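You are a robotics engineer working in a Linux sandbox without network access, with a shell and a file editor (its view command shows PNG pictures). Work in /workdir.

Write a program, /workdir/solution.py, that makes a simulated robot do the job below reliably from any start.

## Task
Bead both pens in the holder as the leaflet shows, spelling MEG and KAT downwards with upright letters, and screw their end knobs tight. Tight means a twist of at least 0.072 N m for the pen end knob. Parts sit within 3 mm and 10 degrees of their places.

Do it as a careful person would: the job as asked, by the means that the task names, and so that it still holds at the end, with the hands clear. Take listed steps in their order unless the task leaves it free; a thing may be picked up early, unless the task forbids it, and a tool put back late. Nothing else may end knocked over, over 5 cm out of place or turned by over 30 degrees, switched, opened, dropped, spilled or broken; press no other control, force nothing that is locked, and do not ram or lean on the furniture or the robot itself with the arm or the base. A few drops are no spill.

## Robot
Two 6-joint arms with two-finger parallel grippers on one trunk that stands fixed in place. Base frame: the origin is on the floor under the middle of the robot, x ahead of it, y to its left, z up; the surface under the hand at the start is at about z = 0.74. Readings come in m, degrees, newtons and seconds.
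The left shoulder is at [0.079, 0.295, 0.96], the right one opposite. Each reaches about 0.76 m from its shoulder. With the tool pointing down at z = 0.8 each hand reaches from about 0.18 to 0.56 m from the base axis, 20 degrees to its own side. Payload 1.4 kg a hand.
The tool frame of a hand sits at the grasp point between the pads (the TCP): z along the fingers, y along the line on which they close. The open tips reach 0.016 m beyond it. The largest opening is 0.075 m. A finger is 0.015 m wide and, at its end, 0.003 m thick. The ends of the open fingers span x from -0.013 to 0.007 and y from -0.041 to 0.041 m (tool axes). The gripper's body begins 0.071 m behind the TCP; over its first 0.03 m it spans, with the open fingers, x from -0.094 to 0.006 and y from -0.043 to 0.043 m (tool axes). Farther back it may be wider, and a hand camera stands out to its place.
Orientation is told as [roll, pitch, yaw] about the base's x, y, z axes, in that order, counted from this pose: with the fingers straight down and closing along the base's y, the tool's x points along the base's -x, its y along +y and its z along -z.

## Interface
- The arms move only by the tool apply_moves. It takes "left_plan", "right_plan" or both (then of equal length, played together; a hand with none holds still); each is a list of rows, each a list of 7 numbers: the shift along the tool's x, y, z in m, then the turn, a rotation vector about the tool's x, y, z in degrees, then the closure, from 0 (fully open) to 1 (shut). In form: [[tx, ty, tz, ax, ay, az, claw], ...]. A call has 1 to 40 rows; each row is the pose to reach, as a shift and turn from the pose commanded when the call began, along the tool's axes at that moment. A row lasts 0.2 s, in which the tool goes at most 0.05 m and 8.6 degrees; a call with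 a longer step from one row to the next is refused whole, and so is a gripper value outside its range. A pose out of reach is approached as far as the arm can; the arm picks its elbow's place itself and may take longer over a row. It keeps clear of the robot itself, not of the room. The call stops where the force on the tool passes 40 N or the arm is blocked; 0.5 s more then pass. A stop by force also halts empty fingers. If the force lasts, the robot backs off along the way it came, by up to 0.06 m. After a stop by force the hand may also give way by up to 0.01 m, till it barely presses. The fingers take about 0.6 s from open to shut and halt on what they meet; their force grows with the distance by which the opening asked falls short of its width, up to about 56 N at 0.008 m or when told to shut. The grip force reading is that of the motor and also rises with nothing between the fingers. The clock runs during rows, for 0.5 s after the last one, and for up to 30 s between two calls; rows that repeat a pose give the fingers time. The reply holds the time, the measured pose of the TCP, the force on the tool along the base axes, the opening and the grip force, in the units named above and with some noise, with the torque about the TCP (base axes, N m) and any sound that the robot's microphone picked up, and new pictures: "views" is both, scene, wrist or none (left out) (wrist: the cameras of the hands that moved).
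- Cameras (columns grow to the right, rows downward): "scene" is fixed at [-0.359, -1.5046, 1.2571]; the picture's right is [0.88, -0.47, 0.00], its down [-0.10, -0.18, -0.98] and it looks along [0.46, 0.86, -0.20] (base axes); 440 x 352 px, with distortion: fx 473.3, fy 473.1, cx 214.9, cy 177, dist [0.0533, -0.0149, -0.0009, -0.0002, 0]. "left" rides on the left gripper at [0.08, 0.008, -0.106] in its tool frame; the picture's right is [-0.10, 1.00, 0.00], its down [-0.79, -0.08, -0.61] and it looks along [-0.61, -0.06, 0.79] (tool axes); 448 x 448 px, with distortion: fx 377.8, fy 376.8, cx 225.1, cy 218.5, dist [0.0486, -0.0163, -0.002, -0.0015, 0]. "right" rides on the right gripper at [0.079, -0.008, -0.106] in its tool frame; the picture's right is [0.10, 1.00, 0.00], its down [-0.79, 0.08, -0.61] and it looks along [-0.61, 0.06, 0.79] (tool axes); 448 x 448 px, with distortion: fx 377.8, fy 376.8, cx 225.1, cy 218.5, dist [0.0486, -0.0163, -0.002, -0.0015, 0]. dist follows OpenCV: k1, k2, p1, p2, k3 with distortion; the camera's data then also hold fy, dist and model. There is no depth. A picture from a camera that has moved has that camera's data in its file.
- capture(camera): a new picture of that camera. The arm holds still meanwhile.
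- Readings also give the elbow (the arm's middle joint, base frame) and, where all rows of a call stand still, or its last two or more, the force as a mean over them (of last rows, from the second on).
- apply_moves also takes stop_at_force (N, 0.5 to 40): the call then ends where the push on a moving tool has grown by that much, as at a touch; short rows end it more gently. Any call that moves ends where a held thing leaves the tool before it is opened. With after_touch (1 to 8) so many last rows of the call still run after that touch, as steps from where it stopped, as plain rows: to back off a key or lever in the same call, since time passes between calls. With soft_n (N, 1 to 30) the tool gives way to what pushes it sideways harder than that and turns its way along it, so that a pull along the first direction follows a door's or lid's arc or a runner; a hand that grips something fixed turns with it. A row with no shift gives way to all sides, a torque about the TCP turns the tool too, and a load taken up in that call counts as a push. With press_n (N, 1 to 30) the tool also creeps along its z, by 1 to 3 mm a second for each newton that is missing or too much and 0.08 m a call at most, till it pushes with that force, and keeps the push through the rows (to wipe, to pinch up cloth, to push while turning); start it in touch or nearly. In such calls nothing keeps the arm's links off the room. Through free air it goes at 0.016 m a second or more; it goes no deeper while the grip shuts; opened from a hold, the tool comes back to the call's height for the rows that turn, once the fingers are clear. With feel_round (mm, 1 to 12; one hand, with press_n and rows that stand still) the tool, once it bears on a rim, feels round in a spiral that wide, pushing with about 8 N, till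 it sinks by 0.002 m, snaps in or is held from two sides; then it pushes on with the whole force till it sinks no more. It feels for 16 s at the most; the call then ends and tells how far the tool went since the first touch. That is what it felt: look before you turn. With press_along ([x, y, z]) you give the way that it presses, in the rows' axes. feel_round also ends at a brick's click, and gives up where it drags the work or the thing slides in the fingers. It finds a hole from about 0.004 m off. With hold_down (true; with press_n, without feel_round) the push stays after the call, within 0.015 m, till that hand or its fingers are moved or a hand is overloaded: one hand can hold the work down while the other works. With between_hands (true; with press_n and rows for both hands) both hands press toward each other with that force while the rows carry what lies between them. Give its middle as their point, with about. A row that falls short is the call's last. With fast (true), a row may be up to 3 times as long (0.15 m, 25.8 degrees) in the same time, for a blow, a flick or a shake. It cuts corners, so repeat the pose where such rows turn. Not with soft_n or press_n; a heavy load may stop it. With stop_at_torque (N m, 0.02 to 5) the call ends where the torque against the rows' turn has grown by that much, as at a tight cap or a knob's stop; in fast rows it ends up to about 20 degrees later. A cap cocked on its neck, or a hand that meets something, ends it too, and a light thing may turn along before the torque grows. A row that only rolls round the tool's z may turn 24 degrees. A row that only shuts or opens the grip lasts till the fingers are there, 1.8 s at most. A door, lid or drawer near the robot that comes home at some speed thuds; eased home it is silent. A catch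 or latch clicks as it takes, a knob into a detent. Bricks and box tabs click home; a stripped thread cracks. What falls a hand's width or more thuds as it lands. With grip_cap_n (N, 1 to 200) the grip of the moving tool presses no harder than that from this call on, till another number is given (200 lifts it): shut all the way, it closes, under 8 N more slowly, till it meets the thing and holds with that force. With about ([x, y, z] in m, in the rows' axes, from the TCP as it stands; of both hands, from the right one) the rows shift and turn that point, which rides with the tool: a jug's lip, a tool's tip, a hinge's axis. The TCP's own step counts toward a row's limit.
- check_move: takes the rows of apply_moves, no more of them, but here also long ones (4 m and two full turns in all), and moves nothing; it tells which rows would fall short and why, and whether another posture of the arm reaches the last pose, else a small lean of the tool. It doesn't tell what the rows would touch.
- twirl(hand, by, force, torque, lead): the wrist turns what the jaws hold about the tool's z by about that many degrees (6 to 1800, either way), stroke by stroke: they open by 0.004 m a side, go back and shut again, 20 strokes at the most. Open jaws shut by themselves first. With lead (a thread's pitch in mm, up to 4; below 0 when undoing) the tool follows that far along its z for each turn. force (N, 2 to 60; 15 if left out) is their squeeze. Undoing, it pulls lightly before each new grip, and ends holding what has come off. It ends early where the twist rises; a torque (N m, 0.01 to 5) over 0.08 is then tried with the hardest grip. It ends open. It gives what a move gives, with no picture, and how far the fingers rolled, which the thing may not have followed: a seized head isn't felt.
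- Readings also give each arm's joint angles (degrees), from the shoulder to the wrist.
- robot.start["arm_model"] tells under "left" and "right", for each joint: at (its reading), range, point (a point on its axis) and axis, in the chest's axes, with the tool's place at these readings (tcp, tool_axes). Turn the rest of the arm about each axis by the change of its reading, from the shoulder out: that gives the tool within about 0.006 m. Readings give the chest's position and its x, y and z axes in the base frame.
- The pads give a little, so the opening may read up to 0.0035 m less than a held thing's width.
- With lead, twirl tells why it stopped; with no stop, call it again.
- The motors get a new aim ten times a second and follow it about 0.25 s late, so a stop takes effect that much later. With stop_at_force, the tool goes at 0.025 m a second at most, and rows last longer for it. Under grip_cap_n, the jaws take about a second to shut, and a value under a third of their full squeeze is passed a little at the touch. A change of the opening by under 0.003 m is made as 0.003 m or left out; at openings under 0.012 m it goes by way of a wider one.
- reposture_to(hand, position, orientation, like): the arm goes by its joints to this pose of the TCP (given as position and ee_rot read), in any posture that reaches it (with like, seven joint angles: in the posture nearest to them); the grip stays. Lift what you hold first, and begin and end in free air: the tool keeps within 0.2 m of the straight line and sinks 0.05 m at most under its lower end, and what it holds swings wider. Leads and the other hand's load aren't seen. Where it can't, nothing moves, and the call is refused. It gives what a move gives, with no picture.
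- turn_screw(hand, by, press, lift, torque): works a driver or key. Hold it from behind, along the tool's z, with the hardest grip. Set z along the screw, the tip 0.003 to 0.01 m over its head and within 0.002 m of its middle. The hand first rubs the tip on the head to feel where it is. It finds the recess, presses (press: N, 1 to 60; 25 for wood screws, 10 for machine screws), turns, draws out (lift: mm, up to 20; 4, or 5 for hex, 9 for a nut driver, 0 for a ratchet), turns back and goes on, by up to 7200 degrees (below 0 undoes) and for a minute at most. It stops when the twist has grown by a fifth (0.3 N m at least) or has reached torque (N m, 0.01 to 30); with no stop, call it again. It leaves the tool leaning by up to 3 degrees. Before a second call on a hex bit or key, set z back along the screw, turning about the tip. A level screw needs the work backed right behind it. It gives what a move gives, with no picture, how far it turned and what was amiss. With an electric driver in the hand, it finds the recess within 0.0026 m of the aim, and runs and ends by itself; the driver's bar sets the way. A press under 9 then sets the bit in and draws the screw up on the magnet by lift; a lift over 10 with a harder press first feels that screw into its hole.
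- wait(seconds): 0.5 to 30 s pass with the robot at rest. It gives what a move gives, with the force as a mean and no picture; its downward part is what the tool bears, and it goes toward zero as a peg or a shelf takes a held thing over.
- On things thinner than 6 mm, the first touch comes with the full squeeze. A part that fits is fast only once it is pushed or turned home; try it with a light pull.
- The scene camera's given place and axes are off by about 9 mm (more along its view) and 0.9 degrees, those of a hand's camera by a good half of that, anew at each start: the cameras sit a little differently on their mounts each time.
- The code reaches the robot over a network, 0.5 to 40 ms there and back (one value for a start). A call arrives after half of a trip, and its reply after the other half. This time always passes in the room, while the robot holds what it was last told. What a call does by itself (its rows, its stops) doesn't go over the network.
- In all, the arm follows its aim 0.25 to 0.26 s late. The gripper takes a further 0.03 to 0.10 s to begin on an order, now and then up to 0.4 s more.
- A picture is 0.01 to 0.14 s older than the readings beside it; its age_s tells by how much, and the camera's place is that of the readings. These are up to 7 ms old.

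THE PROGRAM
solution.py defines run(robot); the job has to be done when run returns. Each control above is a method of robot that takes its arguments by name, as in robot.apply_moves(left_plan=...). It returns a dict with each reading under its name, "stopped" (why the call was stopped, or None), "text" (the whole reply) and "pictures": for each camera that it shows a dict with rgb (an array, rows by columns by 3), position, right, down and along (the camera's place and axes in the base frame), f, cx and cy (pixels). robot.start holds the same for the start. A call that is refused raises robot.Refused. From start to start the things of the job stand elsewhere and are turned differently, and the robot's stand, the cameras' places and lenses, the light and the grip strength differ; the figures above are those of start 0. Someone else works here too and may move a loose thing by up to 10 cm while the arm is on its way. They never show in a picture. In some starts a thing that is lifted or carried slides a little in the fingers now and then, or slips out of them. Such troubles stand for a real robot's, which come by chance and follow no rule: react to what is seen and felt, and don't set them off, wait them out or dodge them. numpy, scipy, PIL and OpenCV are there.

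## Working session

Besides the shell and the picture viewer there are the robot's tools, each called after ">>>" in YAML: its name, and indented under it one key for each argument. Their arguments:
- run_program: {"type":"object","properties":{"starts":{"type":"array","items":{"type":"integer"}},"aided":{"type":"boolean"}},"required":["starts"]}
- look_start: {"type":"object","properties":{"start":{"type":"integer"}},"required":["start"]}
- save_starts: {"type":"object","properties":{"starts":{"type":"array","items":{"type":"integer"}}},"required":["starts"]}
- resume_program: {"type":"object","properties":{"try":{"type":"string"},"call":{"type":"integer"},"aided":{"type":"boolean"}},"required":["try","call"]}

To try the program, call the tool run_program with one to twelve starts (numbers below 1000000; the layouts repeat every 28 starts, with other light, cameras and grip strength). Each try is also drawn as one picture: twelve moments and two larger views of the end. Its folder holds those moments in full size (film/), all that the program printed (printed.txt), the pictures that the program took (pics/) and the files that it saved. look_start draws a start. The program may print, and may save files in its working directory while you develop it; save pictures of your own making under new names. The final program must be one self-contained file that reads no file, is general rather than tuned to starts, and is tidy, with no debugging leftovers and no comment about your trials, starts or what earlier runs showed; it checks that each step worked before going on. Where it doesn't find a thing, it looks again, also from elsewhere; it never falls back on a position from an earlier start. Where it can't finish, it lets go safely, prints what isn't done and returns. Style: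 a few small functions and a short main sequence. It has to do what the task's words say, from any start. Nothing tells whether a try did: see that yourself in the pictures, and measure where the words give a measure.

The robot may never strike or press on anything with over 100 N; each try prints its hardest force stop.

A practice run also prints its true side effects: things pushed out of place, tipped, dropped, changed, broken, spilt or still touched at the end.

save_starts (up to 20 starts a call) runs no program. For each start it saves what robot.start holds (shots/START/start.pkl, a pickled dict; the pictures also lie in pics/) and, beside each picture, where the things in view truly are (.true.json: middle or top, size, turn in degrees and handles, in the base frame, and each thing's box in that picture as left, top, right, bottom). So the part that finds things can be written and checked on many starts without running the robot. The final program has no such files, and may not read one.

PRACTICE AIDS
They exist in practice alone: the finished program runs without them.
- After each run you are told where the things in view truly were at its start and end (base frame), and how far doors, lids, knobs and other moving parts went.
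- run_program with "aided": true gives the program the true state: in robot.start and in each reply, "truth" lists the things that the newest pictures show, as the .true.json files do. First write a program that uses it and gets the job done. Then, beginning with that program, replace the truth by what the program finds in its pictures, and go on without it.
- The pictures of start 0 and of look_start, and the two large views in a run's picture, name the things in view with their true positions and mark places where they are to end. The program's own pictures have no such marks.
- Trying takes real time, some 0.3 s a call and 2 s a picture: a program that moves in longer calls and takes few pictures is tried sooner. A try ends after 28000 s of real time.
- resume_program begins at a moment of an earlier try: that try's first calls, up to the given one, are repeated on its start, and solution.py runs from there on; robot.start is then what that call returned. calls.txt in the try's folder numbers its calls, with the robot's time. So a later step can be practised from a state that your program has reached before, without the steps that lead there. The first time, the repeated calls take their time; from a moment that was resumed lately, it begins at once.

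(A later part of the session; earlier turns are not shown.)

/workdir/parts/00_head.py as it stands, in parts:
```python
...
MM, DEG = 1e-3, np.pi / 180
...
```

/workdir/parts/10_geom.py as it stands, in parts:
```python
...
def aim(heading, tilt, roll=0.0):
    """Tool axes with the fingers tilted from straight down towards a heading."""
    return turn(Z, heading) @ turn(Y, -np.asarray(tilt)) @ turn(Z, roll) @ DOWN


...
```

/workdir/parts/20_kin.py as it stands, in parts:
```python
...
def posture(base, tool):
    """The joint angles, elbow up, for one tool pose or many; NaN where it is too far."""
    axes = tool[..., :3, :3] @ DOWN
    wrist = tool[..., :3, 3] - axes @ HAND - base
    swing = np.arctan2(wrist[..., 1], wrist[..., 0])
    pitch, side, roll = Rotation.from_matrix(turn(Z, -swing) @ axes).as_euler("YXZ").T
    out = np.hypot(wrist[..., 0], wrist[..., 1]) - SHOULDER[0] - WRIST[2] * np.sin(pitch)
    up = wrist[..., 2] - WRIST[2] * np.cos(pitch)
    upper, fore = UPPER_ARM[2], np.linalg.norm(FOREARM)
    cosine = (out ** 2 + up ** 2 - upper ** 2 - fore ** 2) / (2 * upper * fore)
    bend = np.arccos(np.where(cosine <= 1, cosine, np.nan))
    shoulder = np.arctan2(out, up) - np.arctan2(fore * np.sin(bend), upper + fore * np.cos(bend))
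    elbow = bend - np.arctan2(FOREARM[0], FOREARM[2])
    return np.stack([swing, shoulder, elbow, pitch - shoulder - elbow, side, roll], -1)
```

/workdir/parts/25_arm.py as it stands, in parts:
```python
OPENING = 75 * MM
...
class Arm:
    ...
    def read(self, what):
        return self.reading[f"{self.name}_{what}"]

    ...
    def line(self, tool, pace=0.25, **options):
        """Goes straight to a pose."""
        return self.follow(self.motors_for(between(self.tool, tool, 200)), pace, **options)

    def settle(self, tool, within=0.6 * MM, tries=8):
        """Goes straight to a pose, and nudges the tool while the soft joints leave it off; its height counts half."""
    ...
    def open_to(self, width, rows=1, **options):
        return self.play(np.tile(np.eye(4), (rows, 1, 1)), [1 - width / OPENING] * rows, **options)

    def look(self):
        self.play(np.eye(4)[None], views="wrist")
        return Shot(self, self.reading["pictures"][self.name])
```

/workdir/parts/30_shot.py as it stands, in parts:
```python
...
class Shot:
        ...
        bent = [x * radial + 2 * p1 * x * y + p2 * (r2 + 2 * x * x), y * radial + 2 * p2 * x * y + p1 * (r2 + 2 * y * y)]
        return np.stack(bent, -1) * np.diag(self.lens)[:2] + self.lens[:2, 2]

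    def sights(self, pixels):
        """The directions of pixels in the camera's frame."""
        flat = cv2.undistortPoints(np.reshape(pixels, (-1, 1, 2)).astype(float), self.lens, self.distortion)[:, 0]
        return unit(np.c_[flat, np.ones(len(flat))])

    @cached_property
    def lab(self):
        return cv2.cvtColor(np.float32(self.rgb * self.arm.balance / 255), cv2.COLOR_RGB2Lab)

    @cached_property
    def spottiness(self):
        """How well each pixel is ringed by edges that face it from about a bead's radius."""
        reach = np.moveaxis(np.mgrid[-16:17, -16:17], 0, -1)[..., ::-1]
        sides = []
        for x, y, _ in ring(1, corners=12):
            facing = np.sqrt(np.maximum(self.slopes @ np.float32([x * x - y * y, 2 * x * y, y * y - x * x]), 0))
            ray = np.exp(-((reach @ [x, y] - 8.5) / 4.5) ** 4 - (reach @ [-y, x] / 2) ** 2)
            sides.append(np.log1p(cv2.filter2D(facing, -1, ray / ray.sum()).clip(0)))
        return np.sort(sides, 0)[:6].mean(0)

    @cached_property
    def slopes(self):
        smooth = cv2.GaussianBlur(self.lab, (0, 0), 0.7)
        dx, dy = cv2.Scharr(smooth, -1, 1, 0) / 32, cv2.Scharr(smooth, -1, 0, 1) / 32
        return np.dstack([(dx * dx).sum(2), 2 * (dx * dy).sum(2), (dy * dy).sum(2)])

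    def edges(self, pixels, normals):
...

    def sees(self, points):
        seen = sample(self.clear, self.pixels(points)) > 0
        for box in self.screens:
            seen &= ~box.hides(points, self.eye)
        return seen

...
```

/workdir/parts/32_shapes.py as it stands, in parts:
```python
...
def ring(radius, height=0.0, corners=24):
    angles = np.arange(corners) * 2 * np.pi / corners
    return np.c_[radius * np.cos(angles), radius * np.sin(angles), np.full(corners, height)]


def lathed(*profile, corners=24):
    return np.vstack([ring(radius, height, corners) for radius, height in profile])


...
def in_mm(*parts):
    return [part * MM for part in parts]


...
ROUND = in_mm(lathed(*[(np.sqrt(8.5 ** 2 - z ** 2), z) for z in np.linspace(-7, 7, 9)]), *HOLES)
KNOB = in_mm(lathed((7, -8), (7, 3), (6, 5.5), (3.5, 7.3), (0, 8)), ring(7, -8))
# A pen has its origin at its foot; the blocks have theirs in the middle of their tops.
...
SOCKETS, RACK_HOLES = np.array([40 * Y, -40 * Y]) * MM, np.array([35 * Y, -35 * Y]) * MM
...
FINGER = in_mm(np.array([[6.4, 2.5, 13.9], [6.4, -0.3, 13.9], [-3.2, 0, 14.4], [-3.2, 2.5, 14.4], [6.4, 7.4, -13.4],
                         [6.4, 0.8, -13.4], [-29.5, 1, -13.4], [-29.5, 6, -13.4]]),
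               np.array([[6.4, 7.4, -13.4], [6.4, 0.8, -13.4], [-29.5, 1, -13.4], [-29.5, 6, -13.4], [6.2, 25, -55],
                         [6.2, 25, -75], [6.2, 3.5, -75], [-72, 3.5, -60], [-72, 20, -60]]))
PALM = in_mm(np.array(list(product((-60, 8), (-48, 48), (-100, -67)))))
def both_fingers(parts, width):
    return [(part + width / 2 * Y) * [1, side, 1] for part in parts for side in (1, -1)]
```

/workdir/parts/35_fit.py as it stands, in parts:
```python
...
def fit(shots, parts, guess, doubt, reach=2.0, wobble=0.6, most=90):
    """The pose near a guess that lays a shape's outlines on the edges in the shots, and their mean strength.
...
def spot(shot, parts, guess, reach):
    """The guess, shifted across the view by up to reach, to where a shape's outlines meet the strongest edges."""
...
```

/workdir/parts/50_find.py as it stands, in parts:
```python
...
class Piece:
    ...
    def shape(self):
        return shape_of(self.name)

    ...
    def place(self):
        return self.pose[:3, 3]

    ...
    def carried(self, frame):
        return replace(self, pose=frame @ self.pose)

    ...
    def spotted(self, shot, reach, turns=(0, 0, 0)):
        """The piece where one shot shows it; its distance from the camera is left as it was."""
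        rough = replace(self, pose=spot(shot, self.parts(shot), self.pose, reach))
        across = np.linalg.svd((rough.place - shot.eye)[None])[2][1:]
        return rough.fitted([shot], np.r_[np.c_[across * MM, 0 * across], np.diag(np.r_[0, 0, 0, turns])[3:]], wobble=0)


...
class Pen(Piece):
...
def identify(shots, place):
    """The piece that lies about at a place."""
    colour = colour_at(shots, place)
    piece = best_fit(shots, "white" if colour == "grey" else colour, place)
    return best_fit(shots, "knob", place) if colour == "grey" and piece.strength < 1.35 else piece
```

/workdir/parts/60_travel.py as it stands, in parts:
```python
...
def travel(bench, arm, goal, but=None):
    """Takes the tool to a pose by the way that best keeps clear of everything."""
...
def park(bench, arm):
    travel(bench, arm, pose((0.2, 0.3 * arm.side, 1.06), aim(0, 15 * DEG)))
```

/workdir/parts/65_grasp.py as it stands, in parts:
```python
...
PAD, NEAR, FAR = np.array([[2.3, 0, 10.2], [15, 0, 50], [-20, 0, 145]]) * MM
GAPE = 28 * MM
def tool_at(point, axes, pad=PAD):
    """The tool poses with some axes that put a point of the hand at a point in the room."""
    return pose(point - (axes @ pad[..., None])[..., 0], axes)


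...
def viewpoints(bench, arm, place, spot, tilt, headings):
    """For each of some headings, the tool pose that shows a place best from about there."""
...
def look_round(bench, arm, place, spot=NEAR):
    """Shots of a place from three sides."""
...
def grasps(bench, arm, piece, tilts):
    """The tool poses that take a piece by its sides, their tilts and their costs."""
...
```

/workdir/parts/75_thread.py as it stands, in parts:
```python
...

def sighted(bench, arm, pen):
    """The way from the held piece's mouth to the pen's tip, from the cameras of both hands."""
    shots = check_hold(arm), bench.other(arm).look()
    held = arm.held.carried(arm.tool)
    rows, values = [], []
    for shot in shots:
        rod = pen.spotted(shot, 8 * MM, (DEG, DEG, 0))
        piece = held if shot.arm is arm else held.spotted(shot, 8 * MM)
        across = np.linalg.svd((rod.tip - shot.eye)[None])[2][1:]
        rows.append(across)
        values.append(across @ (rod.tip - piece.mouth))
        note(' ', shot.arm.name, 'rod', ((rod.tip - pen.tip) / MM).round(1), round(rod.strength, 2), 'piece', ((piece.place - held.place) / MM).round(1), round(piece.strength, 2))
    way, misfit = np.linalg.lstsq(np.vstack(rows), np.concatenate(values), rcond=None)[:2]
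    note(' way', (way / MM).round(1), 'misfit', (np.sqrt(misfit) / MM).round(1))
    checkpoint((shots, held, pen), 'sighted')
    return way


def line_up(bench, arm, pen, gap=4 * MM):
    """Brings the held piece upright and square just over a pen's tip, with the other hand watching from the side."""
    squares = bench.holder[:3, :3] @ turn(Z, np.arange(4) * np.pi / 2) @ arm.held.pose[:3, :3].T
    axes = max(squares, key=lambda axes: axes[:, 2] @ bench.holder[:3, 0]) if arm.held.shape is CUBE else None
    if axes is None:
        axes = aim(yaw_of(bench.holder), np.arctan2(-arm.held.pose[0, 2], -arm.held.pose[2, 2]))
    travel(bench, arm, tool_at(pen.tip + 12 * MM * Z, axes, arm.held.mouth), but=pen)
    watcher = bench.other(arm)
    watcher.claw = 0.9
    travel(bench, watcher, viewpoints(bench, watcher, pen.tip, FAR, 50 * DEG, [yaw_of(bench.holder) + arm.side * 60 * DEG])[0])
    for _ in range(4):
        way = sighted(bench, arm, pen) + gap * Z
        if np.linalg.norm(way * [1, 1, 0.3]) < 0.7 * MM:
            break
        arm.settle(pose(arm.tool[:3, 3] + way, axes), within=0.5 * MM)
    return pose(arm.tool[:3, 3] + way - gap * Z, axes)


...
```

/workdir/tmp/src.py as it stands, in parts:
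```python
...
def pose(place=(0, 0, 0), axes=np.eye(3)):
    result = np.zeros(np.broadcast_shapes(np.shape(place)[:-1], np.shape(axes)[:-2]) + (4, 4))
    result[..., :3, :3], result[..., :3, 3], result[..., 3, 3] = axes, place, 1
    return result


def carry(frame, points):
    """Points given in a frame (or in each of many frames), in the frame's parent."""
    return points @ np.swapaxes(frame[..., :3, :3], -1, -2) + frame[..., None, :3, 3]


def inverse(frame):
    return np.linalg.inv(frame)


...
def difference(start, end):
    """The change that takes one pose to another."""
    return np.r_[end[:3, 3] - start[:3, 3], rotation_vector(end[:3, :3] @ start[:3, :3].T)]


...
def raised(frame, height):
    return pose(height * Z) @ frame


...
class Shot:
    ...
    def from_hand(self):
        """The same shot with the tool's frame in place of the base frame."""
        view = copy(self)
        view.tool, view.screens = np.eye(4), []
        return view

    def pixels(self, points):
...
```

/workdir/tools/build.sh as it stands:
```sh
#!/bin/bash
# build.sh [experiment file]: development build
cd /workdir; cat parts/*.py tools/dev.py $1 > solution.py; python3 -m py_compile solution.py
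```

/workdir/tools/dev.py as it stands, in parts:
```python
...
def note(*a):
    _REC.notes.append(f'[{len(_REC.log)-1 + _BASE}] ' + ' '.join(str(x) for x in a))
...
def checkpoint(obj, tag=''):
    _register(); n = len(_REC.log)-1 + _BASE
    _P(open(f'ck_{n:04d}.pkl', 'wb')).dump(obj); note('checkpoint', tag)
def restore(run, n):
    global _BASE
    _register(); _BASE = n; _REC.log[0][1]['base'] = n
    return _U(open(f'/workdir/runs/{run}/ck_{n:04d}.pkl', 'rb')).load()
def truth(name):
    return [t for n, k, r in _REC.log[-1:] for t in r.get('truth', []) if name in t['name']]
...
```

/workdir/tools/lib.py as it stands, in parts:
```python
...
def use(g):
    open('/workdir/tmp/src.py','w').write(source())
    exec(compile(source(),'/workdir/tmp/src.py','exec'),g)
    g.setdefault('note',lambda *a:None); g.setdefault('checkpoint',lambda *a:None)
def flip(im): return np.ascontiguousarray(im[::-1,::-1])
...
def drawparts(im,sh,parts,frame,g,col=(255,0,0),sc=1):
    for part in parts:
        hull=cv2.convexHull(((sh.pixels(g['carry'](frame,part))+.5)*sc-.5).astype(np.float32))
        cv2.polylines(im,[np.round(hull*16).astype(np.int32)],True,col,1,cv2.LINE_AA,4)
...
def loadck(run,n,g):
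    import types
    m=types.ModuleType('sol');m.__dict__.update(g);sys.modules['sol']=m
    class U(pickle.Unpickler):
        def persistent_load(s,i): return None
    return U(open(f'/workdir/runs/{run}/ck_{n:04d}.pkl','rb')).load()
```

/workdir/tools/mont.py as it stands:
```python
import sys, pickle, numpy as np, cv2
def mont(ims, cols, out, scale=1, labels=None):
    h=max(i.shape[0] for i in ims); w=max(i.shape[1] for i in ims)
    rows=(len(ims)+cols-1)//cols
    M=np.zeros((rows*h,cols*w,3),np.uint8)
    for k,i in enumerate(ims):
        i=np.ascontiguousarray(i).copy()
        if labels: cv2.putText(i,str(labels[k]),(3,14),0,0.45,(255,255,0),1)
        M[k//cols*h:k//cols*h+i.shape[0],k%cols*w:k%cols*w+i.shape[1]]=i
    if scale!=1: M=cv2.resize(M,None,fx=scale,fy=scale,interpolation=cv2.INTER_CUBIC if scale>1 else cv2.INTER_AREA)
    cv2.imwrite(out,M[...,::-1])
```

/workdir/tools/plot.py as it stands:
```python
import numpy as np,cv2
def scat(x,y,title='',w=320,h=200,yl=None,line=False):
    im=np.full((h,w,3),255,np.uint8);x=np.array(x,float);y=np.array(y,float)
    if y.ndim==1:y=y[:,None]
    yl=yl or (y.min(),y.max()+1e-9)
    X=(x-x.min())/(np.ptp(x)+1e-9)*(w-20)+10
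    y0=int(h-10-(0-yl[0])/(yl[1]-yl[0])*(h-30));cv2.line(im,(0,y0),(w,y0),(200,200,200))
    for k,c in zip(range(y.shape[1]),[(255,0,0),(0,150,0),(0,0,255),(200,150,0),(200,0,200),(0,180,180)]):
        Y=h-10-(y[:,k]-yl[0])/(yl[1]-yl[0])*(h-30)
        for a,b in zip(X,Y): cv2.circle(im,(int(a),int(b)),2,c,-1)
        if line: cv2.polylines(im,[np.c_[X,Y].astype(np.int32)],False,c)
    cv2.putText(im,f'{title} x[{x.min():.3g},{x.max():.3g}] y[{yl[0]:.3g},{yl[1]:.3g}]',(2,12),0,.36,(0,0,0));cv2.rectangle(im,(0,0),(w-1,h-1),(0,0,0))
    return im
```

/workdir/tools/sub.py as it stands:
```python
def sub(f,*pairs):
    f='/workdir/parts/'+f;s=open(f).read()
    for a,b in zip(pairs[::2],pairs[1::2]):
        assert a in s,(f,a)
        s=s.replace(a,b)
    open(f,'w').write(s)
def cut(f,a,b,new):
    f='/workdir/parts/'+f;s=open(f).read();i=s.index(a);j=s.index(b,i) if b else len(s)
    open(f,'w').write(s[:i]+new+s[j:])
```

```bash
cd /workdir/tools; cat >> lib.py <<'EOF'
def crop(sh,pt,r=40,sc=4,draw=(),g=None):
    u,v=np.round(sh.pixels(pt[None])[0]).astype(int)
    im=cv2.resize(sh.rgb,None,fx=sc,fy=sc,interpolation=cv2.INTER_CUBIC)
    for (parts,frame),col in zip(draw,((0,255,0),(255,0,255),(0,255,255),(255,255,0))): drawparts(im,sh,parts,frame,g,col,sc)
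    im=cv2.copyMakeBorder(im,r*sc,r*sc,r*sc,r*sc,0);u=np.clip(u,0,447);v=np.clip(v,0,447)
    return flip(im[v*sc:(v+2*r)*sc,u*sc:(u+2*r)*sc])
def cks(run,tag):
    return [int(l[1:l.index(']')]) for l in open(f'/workdir/runs/{run}/notes.txt') if l.strip().endswith('checkpoint '+tag)]
EOF
cat > t38.py <<'EOF'
from lib import *
use(globals())
ims=[];run='017_start55'
for n in cks(run,'sighted'):
    shots,held,pen=loadck(run,n,globals())
    s=shots[1]
    ims.append(crop(s,pen.tip+.01*Z,40,4))
s=shots[1];ims.append(cv2.resize(flip(s.rgb),(320,320)))
mont(ims,4,'/workdir/tmp/a.png')
EOF
python3 t38.py
```

```text
(no output)
```

View /workdir/tmp/a.png

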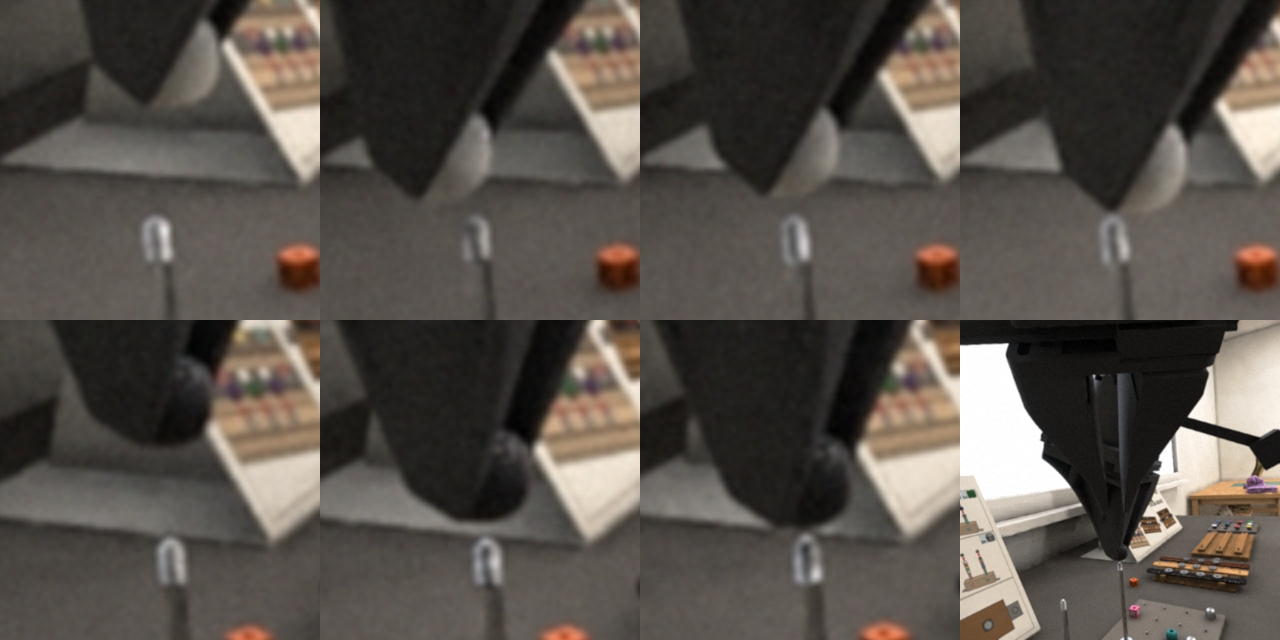

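```bash
cd /workdir/tools; cat > t39.py <<'EOF'
from lib import *
use(globals())
ims=[];run='017_start55'
for n in cks(run,'sighted'):
    shots,held,pen=loadck(run,n,globals())
    own,s=shots
    fingers=both_fingers(FINGER,own.width)
    near=[f for f in fingers if f[0,1]*(inverse(own.tool)@s.camera)[1,3]>0]
    hand=spot(s,near,own.tool,10*MM)
    hand,st=fit([s],near,hand,[MM,MM,MM,.5*DEG,.5*DEG,.5*DEG],wobble=0)
    guess=held.carried(hand@inverse(own.tool))
    for part in near:
        hull=cv2.convexHull(s.pixels(carry(hand,part)).astype(np.float32));m=np.zeros_like(s.clear);cv2.fillConvexPoly(m,np.round(hull*16).astype(np.int32),1,shift=4)
        s.clear=s.clear*(1-cv2.dilate(m,np.ones((3,3),np.uint8)))
    p=guess.spotted(s,3*MM);rod=pen.spotted(s,8*MM,(DEG,DEG,0))
    print(n,(hand-own.tool)[:3,3]/MM,round(st,2),(p.place-guess.place)/MM,round(p.strength,2))
    ims.append(crop(s,pen.tip+.015*Z,40,5,[(near,hand),(p.parts(s),p.pose),(rod.parts(s),rod.pose)],globals()))
mont(ims,4,'/workdir/tmp/a.png')
EOF
python3 t39.py
```

```text
162 [-0.0691 -0.0807  2.4567] 0.84 [-1.9441 -0.9216 -0.1978] 1.13
168 [-0.1276  0.0354  2.2498] 0.62 [-1.2914 -0.623  -0.0933] 1.01
176 [0.1572 0.1382 2.8784] 0.66 [-1.4266 -0.7284  0.0048] 0.96
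187 [0.1252 0.1387 2.4151] 0.76 [-1.3749 -0.728   0.0947] 1.05
220 [-3.7903 -1.8269 -9.9378] 0.78 [-0.9842 -0.0724 -3.8276] 0.94
231 [-3.4595 -1.971  -8.8128] 0.71 [-3.5073 -2.3042  3.1835] 0.9
239 [-3.2723 -2.1094 -9.205 ] 0.69 [1.7087 0.7641 2.456 ] 0.12
```

View /workdir/tmp/a.png

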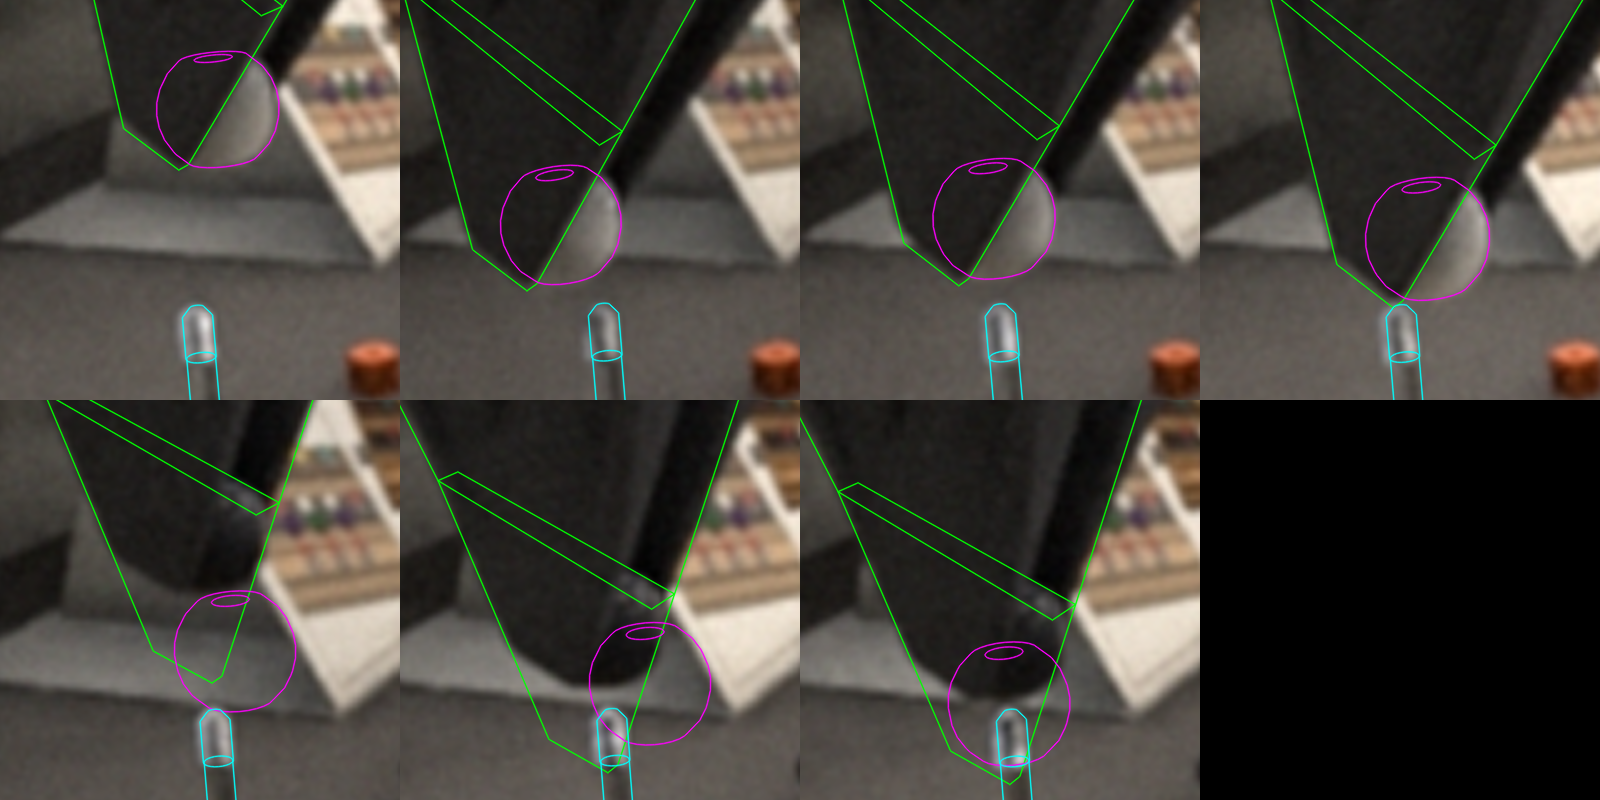

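```bash
cd /workdir/tools; python3 - <<'EOF'
from sub import *
cut('30_shot.py','    @cached_property\n    def clear','    def sees','''    @cached_property
    def clear(self):
        """Where the picture is free of the gripper."""
        mask = self.without(both_fingers(FINGER, self.width) + PALM, self.tool)
        return cv2.erode(mask, np.ones((9, 9), np.uint8), borderValue=0)

    def without(self, parts, frame):
        mask = np.ones(self.rgb.shape[:2], np.uint8)
        for part in parts:
            hull = cv2.convexHull(self.pixels(carry(frame, part)).astype(np.float32))
            cv2.fillConvexPoly(mask, np.round(hull).astype(np.int32), 0)
        return mask

''')
sub('75_thread.py','def sighted(','''def held_from_side(shot, arm):
    """The piece that an arm holds, where a shot of the other hand shows it behind the nearer finger."""
    fingers = both_fingers(FINGER, arm.read("grip_width"))
    tool = spot(shot, fingers + [carry(arm.held.pose, arm.held.shape[0])], arm.tool, 8 * MM)
    nearer = fingers[int((shot.eye - tool[:3, 3]) @ tool[:3, 1] < 0)::2]
    shot.clear = shot.clear * cv2.erode(shot.without(nearer, tool), np.ones((3, 3), np.uint8))
    return arm.held.carried(tool).spotted(shot, 3 * MM)


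def sighted(''','held.spotted(shot, 8 * MM)','held_from_side(shot, arm)','arm.side * 60 * DEG','arm.side * 50 * DEG')
sub('20_kin.py','np.where(cosine <= 1, cosine, np.nan)','np.where(np.abs(cosine) <= 1, cosine, np.nan)')
EOF
cat > t39.py <<'EOF'
from lib import *
use(globals())
ims=[];run=sys.argv[1];sel=slice(*map(int,sys.argv[2:4])) if len(sys.argv)>2 else slice(None)
for n in cks(run,'sighted')[sel]:
    shots,held,pen=loadck(run,n,globals())
    own,s=shots
    p=held_from_side(s,own.arm);rod=pen.spotted(s,8*MM,(DEG,DEG,0));rod0=pen.spotted(own,8*MM,(DEG,DEG,0))
    print(n,(p.place-held.place)/MM,round(p.strength,2),(rod.tip-pen.tip)/MM,round(rod.strength,2))
    ims.append(crop(s,pen.tip+.008*Z,25,6,[(p.parts(s),p.pose),(rod.parts(s),rod.pose)],globals()))
    ims.append(crop(own,pen.tip+.008*Z,50,3,[(held.parts(own),held.pose),(rod0.parts(own),rod0.pose)],globals()))
mont(ims,6,'/workdir/tmp/a.png')
EOF
python3 t39.py 017_start55
```

```text
162 [-2.0657 -1.0462  2.2516] 1.13 [ 1.0174  0.1306 -0.3936] 1.0
168 [-1.5983 -0.9422  2.1447] 0.96 [ 0.6583  0.3325 -0.0476] 0.92
176 [-1.4121 -0.7333  2.9474] 0.92 [0.5207 1.2795 0.1927] 0.96
187 [-1.3637 -0.7894  2.5982] 1.08 [ 1.1185 -0.1493 -0.3887] 0.95
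220 [-2.177  -1.3616  2.6998] 1.36 [-0.7229 -1.039  -1.3699] 0.99
231 [-2.8205 -1.6414  2.9986] 1.41 [-0.777  -0.1747 -1.0225] 0.97
239 [-2.3311 -1.5924  2.4864] 1.22 [-0.4542 -0.2973 -0.8351] 0.96
```

View /workdir/tmp/a.png

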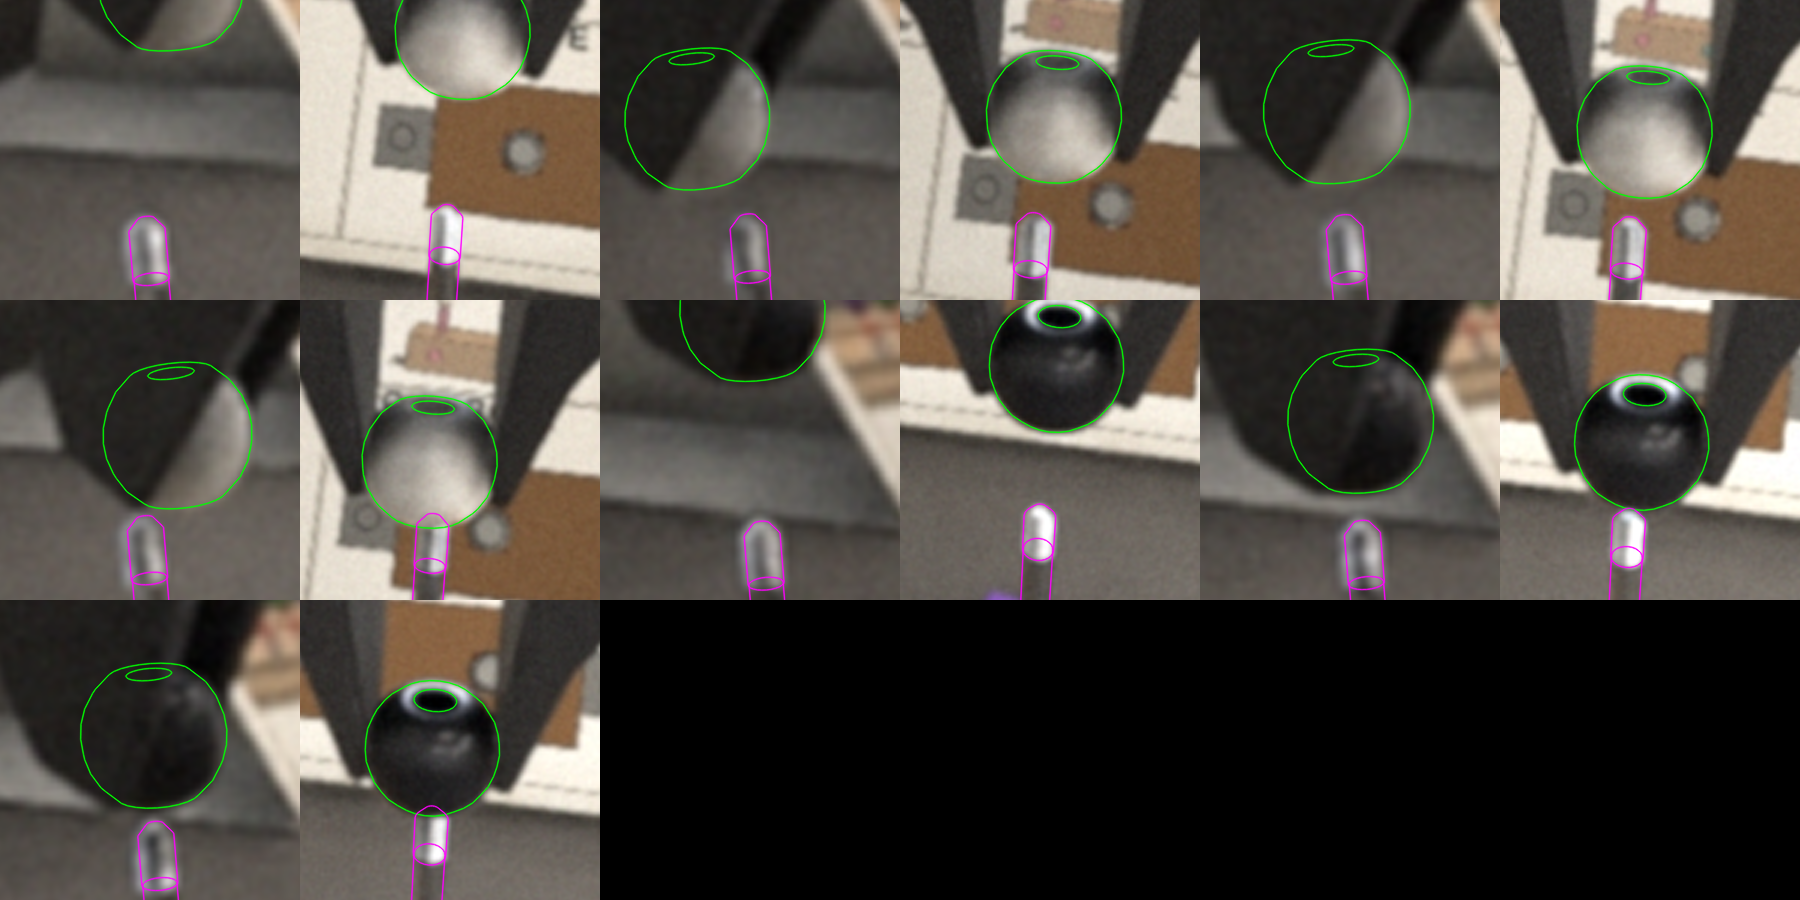

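```bash
cd /workdir
cat > tools/e7.py <<'EOF'
def experiment(robot):
    bench,shots=restore('014_start55',142)
    for a in bench.arms: a.held=None
    for k,n in enumerate(('pink','teal')): bench.pens[n]=Pen(n,pose(carry(bench.holder,SOCKETS)[k]-.04*Z,bench.holder[:3,:3]))
    a=bench.left
    a.line(raised(a.tool,.05));park(bench,a)
    a=bench.right
    for p in bench.pieces:
        if p.name in('knob','white'):
            note(p.name,p.place,p.strength)
            if np.linalg.norm(p.place[:2]-[.473,-.165])<.015 or np.linalg.norm(p.place[:2]-[.463,-.248])<.015:
                sh=look_round(bench,a,p.place);q=identify(sh,p.place);note(q.name,(q.place-p.place)/MM,q.strength,q.pose[2,2]);checkpoint((bench,sh,q,p),'close')
EOF
tools/build.sh tools/e7.py
```

```text
(no output)
```

>>> resume_program:
  try: "014_start55"
  call: 142
  aided: true

```text
start 55: the program ran to its end; ended at 181 s after 14 calls; force stops 0; side effects: none; picture: runs/018_start55/film.png
truly, at the start (base frame, m): pink pen middle [0.515, 0.157, 0.823], turned -108.0 degrees; white round bead middle [0.567, 0.06, 0.747], turned -146.0 degrees; green letter bead middle [0.355, -0.295, 0.747], turned -132.0 degrees; yellow letter bead middle [0.387, -0.197, 0.747], turned 137.0 degrees; red letter bead middle [0.427, 0.03, 0.747], turned -63.0 degrees; white round bead middle [0.638, -0.191, 0.747], turned -88.0 degrees; teal pen middle [0.45, 0.181, 0.823], turned -108.0 degrees; black round bead middle [0.388, 0.043, 0.747], turned 13.0 degrees; blue letter bead middle [0.31, -0.137, 0.747], turned -61.0 degrees; purple letter bead middle [0.627, -0.027, 0.747], turned 167.0 degrees; orange letter bead middle [0.644, -0.326, 0.747], turned 63.0 degrees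; black round bead middle [0.576, -0.079, 0.747], turned -62.0 degrees; pen end knob middle [0.478, -0.161, 0.756], turned 76.0 degrees; pen end knob middle [0.468, -0.244, 0.756], turned 90.0 degrees; pen rack middle [0.482, 0.168, 0.76], turned -108.0 degrees; teal round bead middle [0.507, -0.168, 0.755], turned 90.0 degrees
truly, at the end (base frame, m): pink pen middle [0.506, 0.04, 0.823], turned -90.0 degrees; green letter bead middle [0.355, -0.295, 0.747], turned -132.0 degrees; yellow letter bead middle [0.387, -0.197, 0.747], turned 137.0 degrees; red letter bead middle [0.427, 0.03, 0.747], turned -63.0 degrees; white round bead middle [0.638, -0.191, 0.747], turned -88.0 degrees; teal pen middle [0.505, -0.04, 0.823], turned -90.0 degrees; black round bead middle [0.388, 0.043, 0.747], turned 13.0 degrees; blue letter bead middle [0.31, -0.137, 0.747], turned -61.0 degrees; purple letter bead middle [0.627, -0.027, 0.747], turned 167.0 degrees; orange letter bead middle [0.644, -0.326, 0.747], turned 63.0 degrees; black round bead middle [0.576, -0.079, 0.747], turned -62.0 degrees; pen end knob middle [0.478, -0.161, 0.756], turned 76.0 degrees; pen end knob middle [0.468, -0.244, 0.756], turned 90.0 degrees; teal round bead middle [0.507, -0.168, 0.755], turned 90.0 degrees; bead peg board middle [0.525, -0.187, 0.746], turned -90.0 degrees; pink letter bead middle [0.582, -0.206, 0.755], turned -90.0 degrees
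real 35 s; pictures 7
```

```bash
cd /workdir && grep -v "travel" runs/018_start55/notes.txt | cut -c1-200; cd tools; cat > t40.py <<'EOF'
from lib import *
use(globals())
ims=[];run=sys.argv[1]
for n in cks(run,'close'):
    b,sh,q,p=loadck(run,n,globals())
    ims+=[crop(s,q.place,30,8) for s in sh]
mont(ims,3,'/workdir/tmp/a.png')
EOF
python3 t40.py 018_start55
```

```text
[144] white [ 0.6331 -0.1956  0.7485] 1.5262891310030706
[144] white [0.5629 0.0549 0.7478] 1.6152106555385564
[144] knob [ 0.4731 -0.1652  0.7539] 1.0196203918652234
[150] knob [ 1.4828  0.0844 -0.9064] 0.8151556619935769 0.9999999999999999
[150] checkpoint close
[150] knob [ 0.4645 -0.2472  0.7504] 0.7928392365062548
[156] knob [ 0.2328 -0.3559  3.0253] 0.5936746565491029 1.0
[156] checkpoint close
[156] knob [ 0.5388 -0.436   0.7486] 0.9703319428736771
[156] white [ 0.4324 -0.4319  0.7518] 1.3819707439723188
```

View /workdir/tmp/a.png

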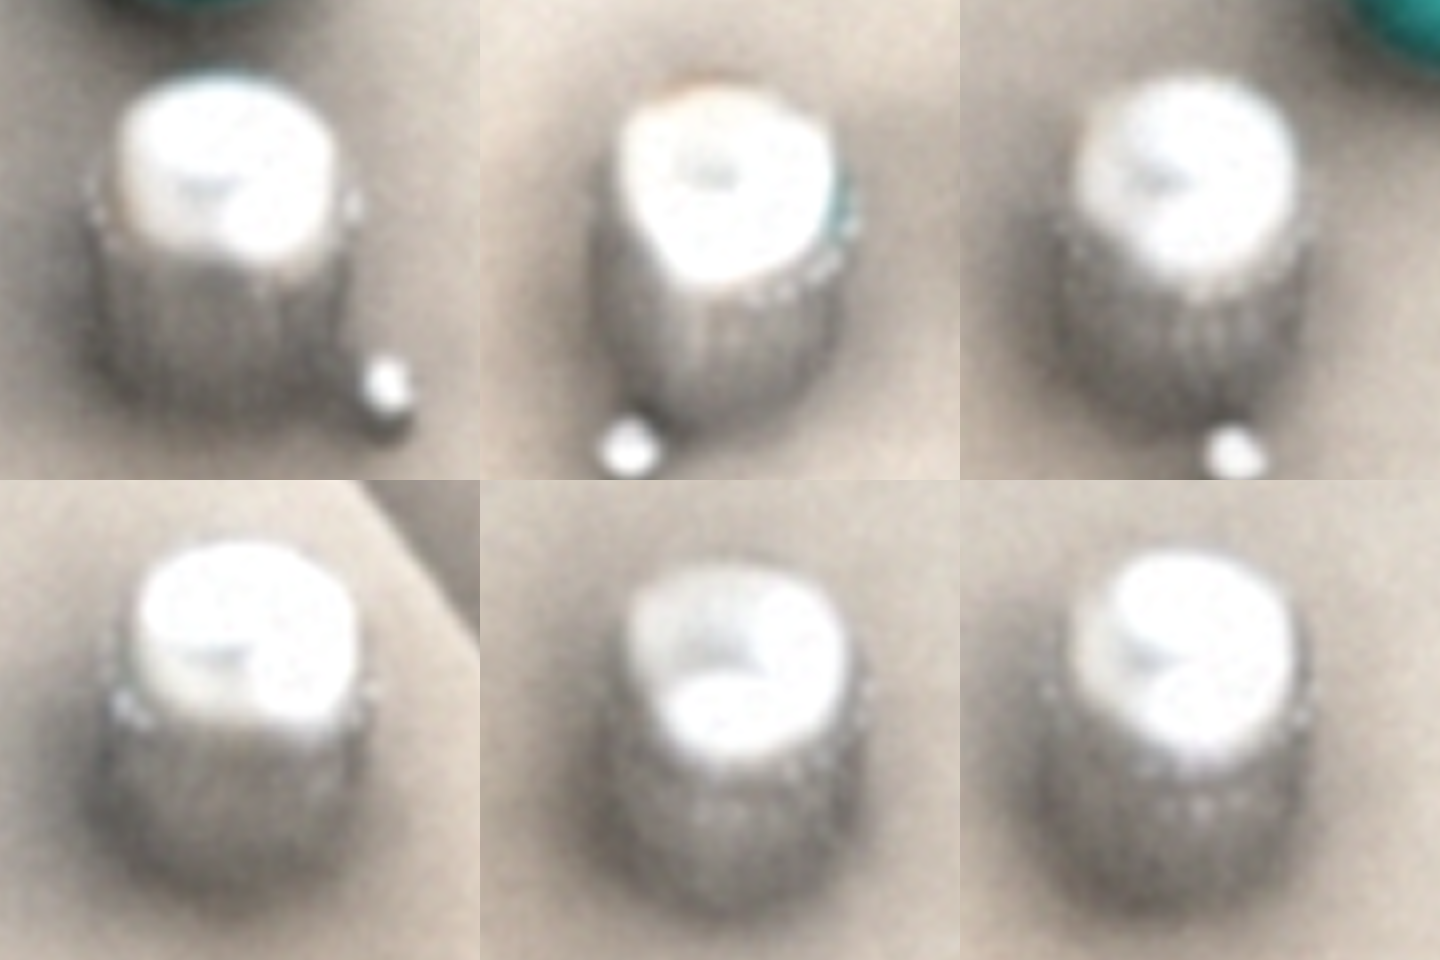

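```bash
cd /workdir && cat > tools/e8.py <<'EOF'
def experiment(robot):
    bench,sh,q,p=restore('018_start55',156)
    a=bench.right
    p.pose=pose(np.r_[q.place[:2],.7535]);p.strength=0
    tools,tilts,costs=grasps(bench,a,p,np.array([40*DEG]));g=tools[np.argmin(costs)];note(costs.min(),truth('knob'))
    a.claw=1-GAPE/OPENING;travel(bench,a,raised(g,.015),but=p);S=[a.look()];a.settle(g);S.append(a.look());a.held=p.carried(inverse(a.tool));a.open_to(0);S.append(a.look())
    bench.pieces.remove(p)
    a.line(raised(a.tool,.02));S.append(a.look());note(a.read('grip_width'),truth('knob'),carry(a.tool,PAD[None]))
    pen=bench.pens['teal']
    travel(bench,a,tool_at(pen.tip+.02*Z,aim(0,40*DEG)),but=pen);S.append(a.look())
    w=bench.left;w.claw=.9
    travel(bench,w,viewpoints(bench,w,pen.tip,FAR,50*DEG,[-50*DEG])[0]);S.append(w.look())
    checkpoint((bench,S),'knob held')
EOF
tools/build.sh tools/e8.py
```

```text
(no output)
```

>>> resume_program:
  try: "018_start55"
  call: 156
  aided: true

```text
start 55: the program ran to its end; ended at 198 s after 15 calls; force stops 0; side effects: pen teal knob is still touched; picture: runs/019_start55/film.png
truly, at the start (base frame, m): pink pen middle [0.515, 0.157, 0.823], turned -108.0 degrees; white round bead middle [0.567, 0.06, 0.747], turned -146.0 degrees; green letter bead middle [0.355, -0.295, 0.747], turned -132.0 degrees; yellow letter bead middle [0.387, -0.197, 0.747], turned 137.0 degrees; red letter bead middle [0.427, 0.03, 0.747], turned -63.0 degrees; white round bead middle [0.638, -0.191, 0.747], turned -88.0 degrees; teal pen middle [0.45, 0.181, 0.823], turned -108.0 degrees; black round bead middle [0.388, 0.043, 0.747], turned 13.0 degrees; blue letter bead middle [0.31, -0.137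, 0.747], turned -61.0 degrees; purple letter bead middle [0.627, -0.027, 0.747], turned 167.0 degrees; orange letter bead middle [0.644, -0.326, 0.747], turned 63.0 degrees; black round bead middle [0.576, -0.079, 0.747], turned -62.0 degrees; pen end knob middle [0.478, -0.161, 0.756], turned 76.0 degrees; pen end knob middle [0.468, -0.244, 0.756], turned 90.0 degrees; pen rack middle [0.482, 0.168, 0.76], turned -108.0 degrees; teal round bead middle [0.507, -0.168, 0.755], turned 90.0 degrees
truly, at the end (base frame, m): pink pen middle [0.506, 0.04, 0.823], turned -90.0 degrees; white round bead middle [0.567, 0.06, 0.747], turned -146.0 degrees; green letter bead middle [0.355, -0.295, 0.747], turned -132.0 degrees; yellow letter bead middle [0.387, -0.197, 0.747], turned 137.0 degrees; red letter bead middle [0.427, 0.03, 0.747], turned -63.0 degrees; white round bead middle [0.638, -0.191, 0.747], turned -88.0 degrees; teal pen middle [0.505, -0.04, 0.823], turned -90.0 degrees; black round bead middle [0.388, 0.043, 0.747], turned 13.0 degrees; blue letter bead middle [0.31, -0.137, 0.747], turned -61.0 degrees; purple letter bead middle [0.627, -0.027, 0.747], turned 167.0 degrees; orange letter bead middle [0.644, -0.326, 0.747], turned 63.0 degrees; black round bead middle [0.576, -0.079, 0.747], turned -62.0 degrees; pen end knob middle [0.478, -0.161, 0.756], turned 76.0 degrees; pen end knob middle [0.506, -0.04, 0.924], turned 79.0 degrees; teal round bead middle [0.507, -0.168, 0.755], turned 90.0 degrees; bead peg board middle [0.525, -0.187, 0.746], turned -90.0 degrees
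real 31 s; pictures 7
```

```bash
cd /workdir && grep -v "travel" runs/019_start55/notes.txt | cut -c1-400; cd tools; cat > t41.py <<'EOF'
from lib import *
use(globals())
run='019_start55'
b,S=loadck(run,cks(run,'knob held')[0],globals())
ims=[crop(S[0],carry(S[1].tool,PAD[None])[0],40,6)]+[crop(s.from_hand(),PAD,40,6) for s in S[1:5]]+[crop(S[5],carry(S[4].tool,PAD[None])[0],24,10)]
mont(ims,3,'/workdir/tmp/a.png')
EOF
python3 t41.py
```

```text
[156] 0.00266012197684834 [{'name': 'pen end knob', 'centre': [0.478, -0.161, 0.756], 'size': [0.014, 0.014, 0.016], 'yaw': 76.0, 'tilt': 0, 'foot_top_z': [0.748, 0.763]}, {'name': 'pen end knob', 'centre': [0.468, -0.244, 0.756], 'size': [0.014, 0.014, 0.016], 'yaw': 90.0, 'tilt': 0, 'foot_top_z': [0.748, 0.763]}]
[167] 0.0126 [{'name': 'pen end knob', 'centre': [0.478, -0.161, 0.756], 'size': [0.014, 0.014, 0.016], 'yaw': 76.0, 'tilt': 0, 'foot_top_z': [0.748, 0.763]}, {'name': 'pen end knob', 'centre': [0.468, -0.243, 0.775], 'size': [0.014, 0.014, 0.016], 'yaw': 89.0, 'tilt': 0, 'foot_top_z': [0.767, 0.783]}] [[ 0.4647 -0.2471  0.7728]]
[171] checkpoint knob held
```

View /workdir/tmp/a.png

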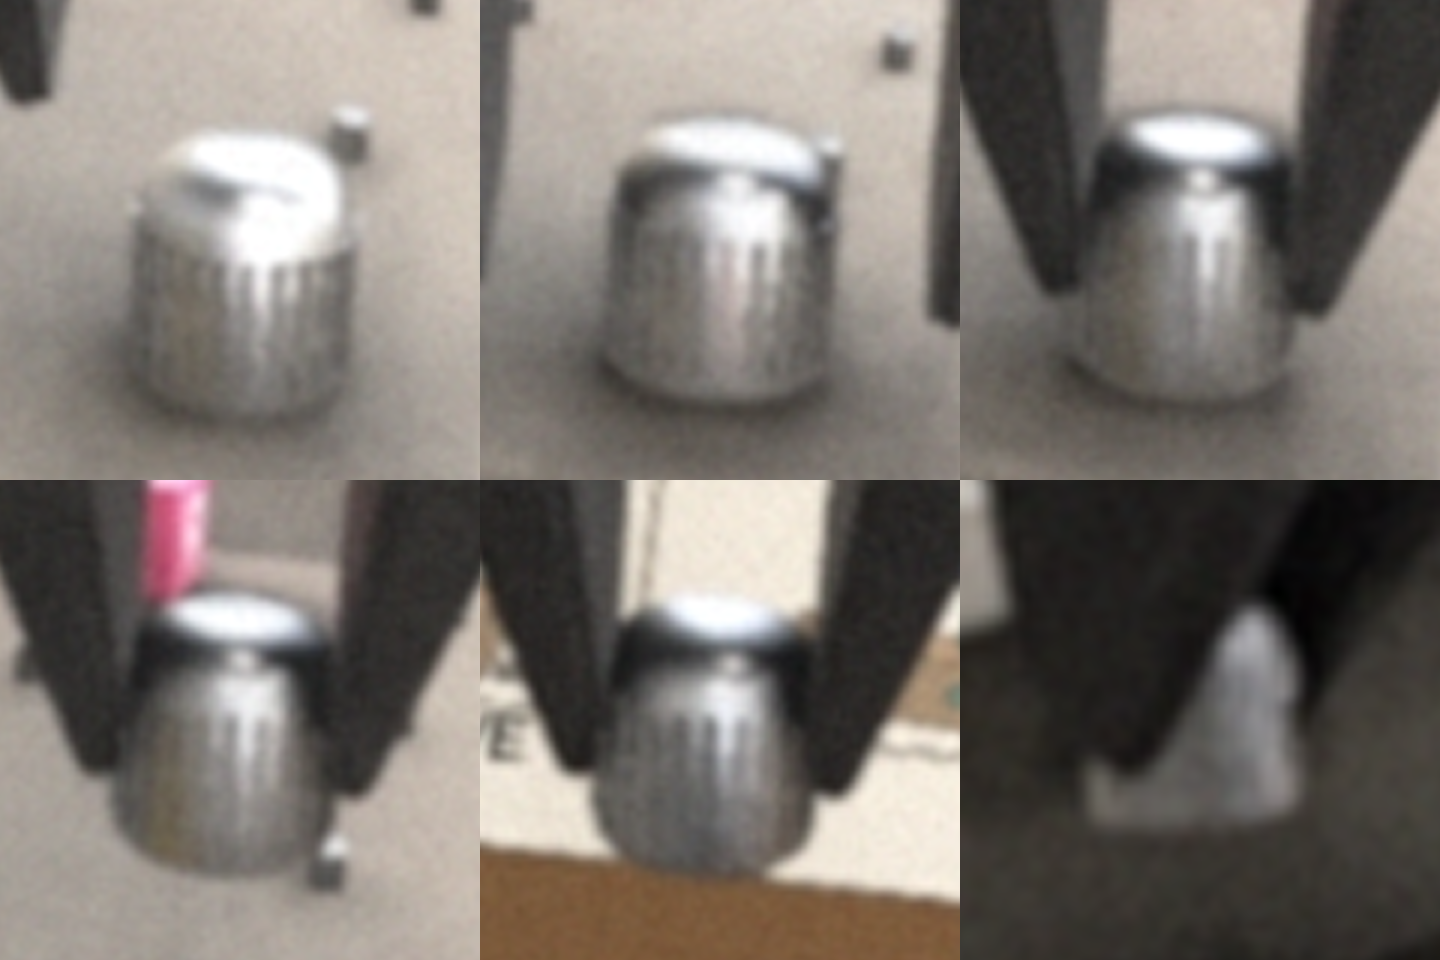

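```bash
cd /workdir/tools; python3 - <<'EOF'
from sub import *
sub('32_shapes.py','KNOB = in_mm(lathed((7, -8), (7, 3), (6, 5.5), (3.5, 7.3), (0, 8)), ring(7, -8))','KNOB = in_mm(lathed((7, -7.7), (7, 2), (6.1, 4.6), (4.8, 6.3), (2.8, 7.4), (0, 7.8)), ring(7, -7.7))')
EOF
cat > t41.py <<'EOF'
from lib import *
use(globals())
run='019_start55'
b,S=loadck(run,cks(run,'knob held')[0],globals());a=b.right
ims=[]
for s in S[1:5]:
    v=s.from_hand();v.clear=np.ones_like(s.clear)
    h=a.held.spotted(v,4*MM,(0,2*DEG,0));print(h.place/MM,h.strength,difference(a.held.pose,h.pose)[3:]/DEG);ims.append(crop(v,PAD,40,6,[(h.parts(v),h.pose)],globals()))
a.held=h
p=held_from_side(S[5],a);print(p.strength)
ims.append(crop(S[5],p.place,24,10,[(p.parts(S[5]),p.pose)],globals()))
b,sh,q,p=loadck('018_start55',156,globals());q=identify(sh,p.place);print(q.name,q.place,q.strength,q.pose[2,2])
ims+=[crop(s,q.place,30,8,[(q.parts(s),q.pose)],globals()) for s in sh]
mont(ims,4,'/workdir/tmp/a.png')
EOF
python3 t41.py
```

```text
[ 2.7952 -0.5099 10.2317] 1.021285730771428 [ 0.      1.7641 -0.    ]
[ 2.754   0.4589 10.1565] 0.6712115879055204 [0.    1.031 0.   ]
[ 2.7112  0.3911 10.1329] 0.8916436580998813 [ 0.      0.1728 -0.    ]
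[ 2.6492  0.4137 10.0958] 0.8982666930222658 [-0.     -1.0543  0.    ]
1.4345121666357605
knob [ 0.4646 -0.2475  0.7539] 0.5357005886749 1.0
```

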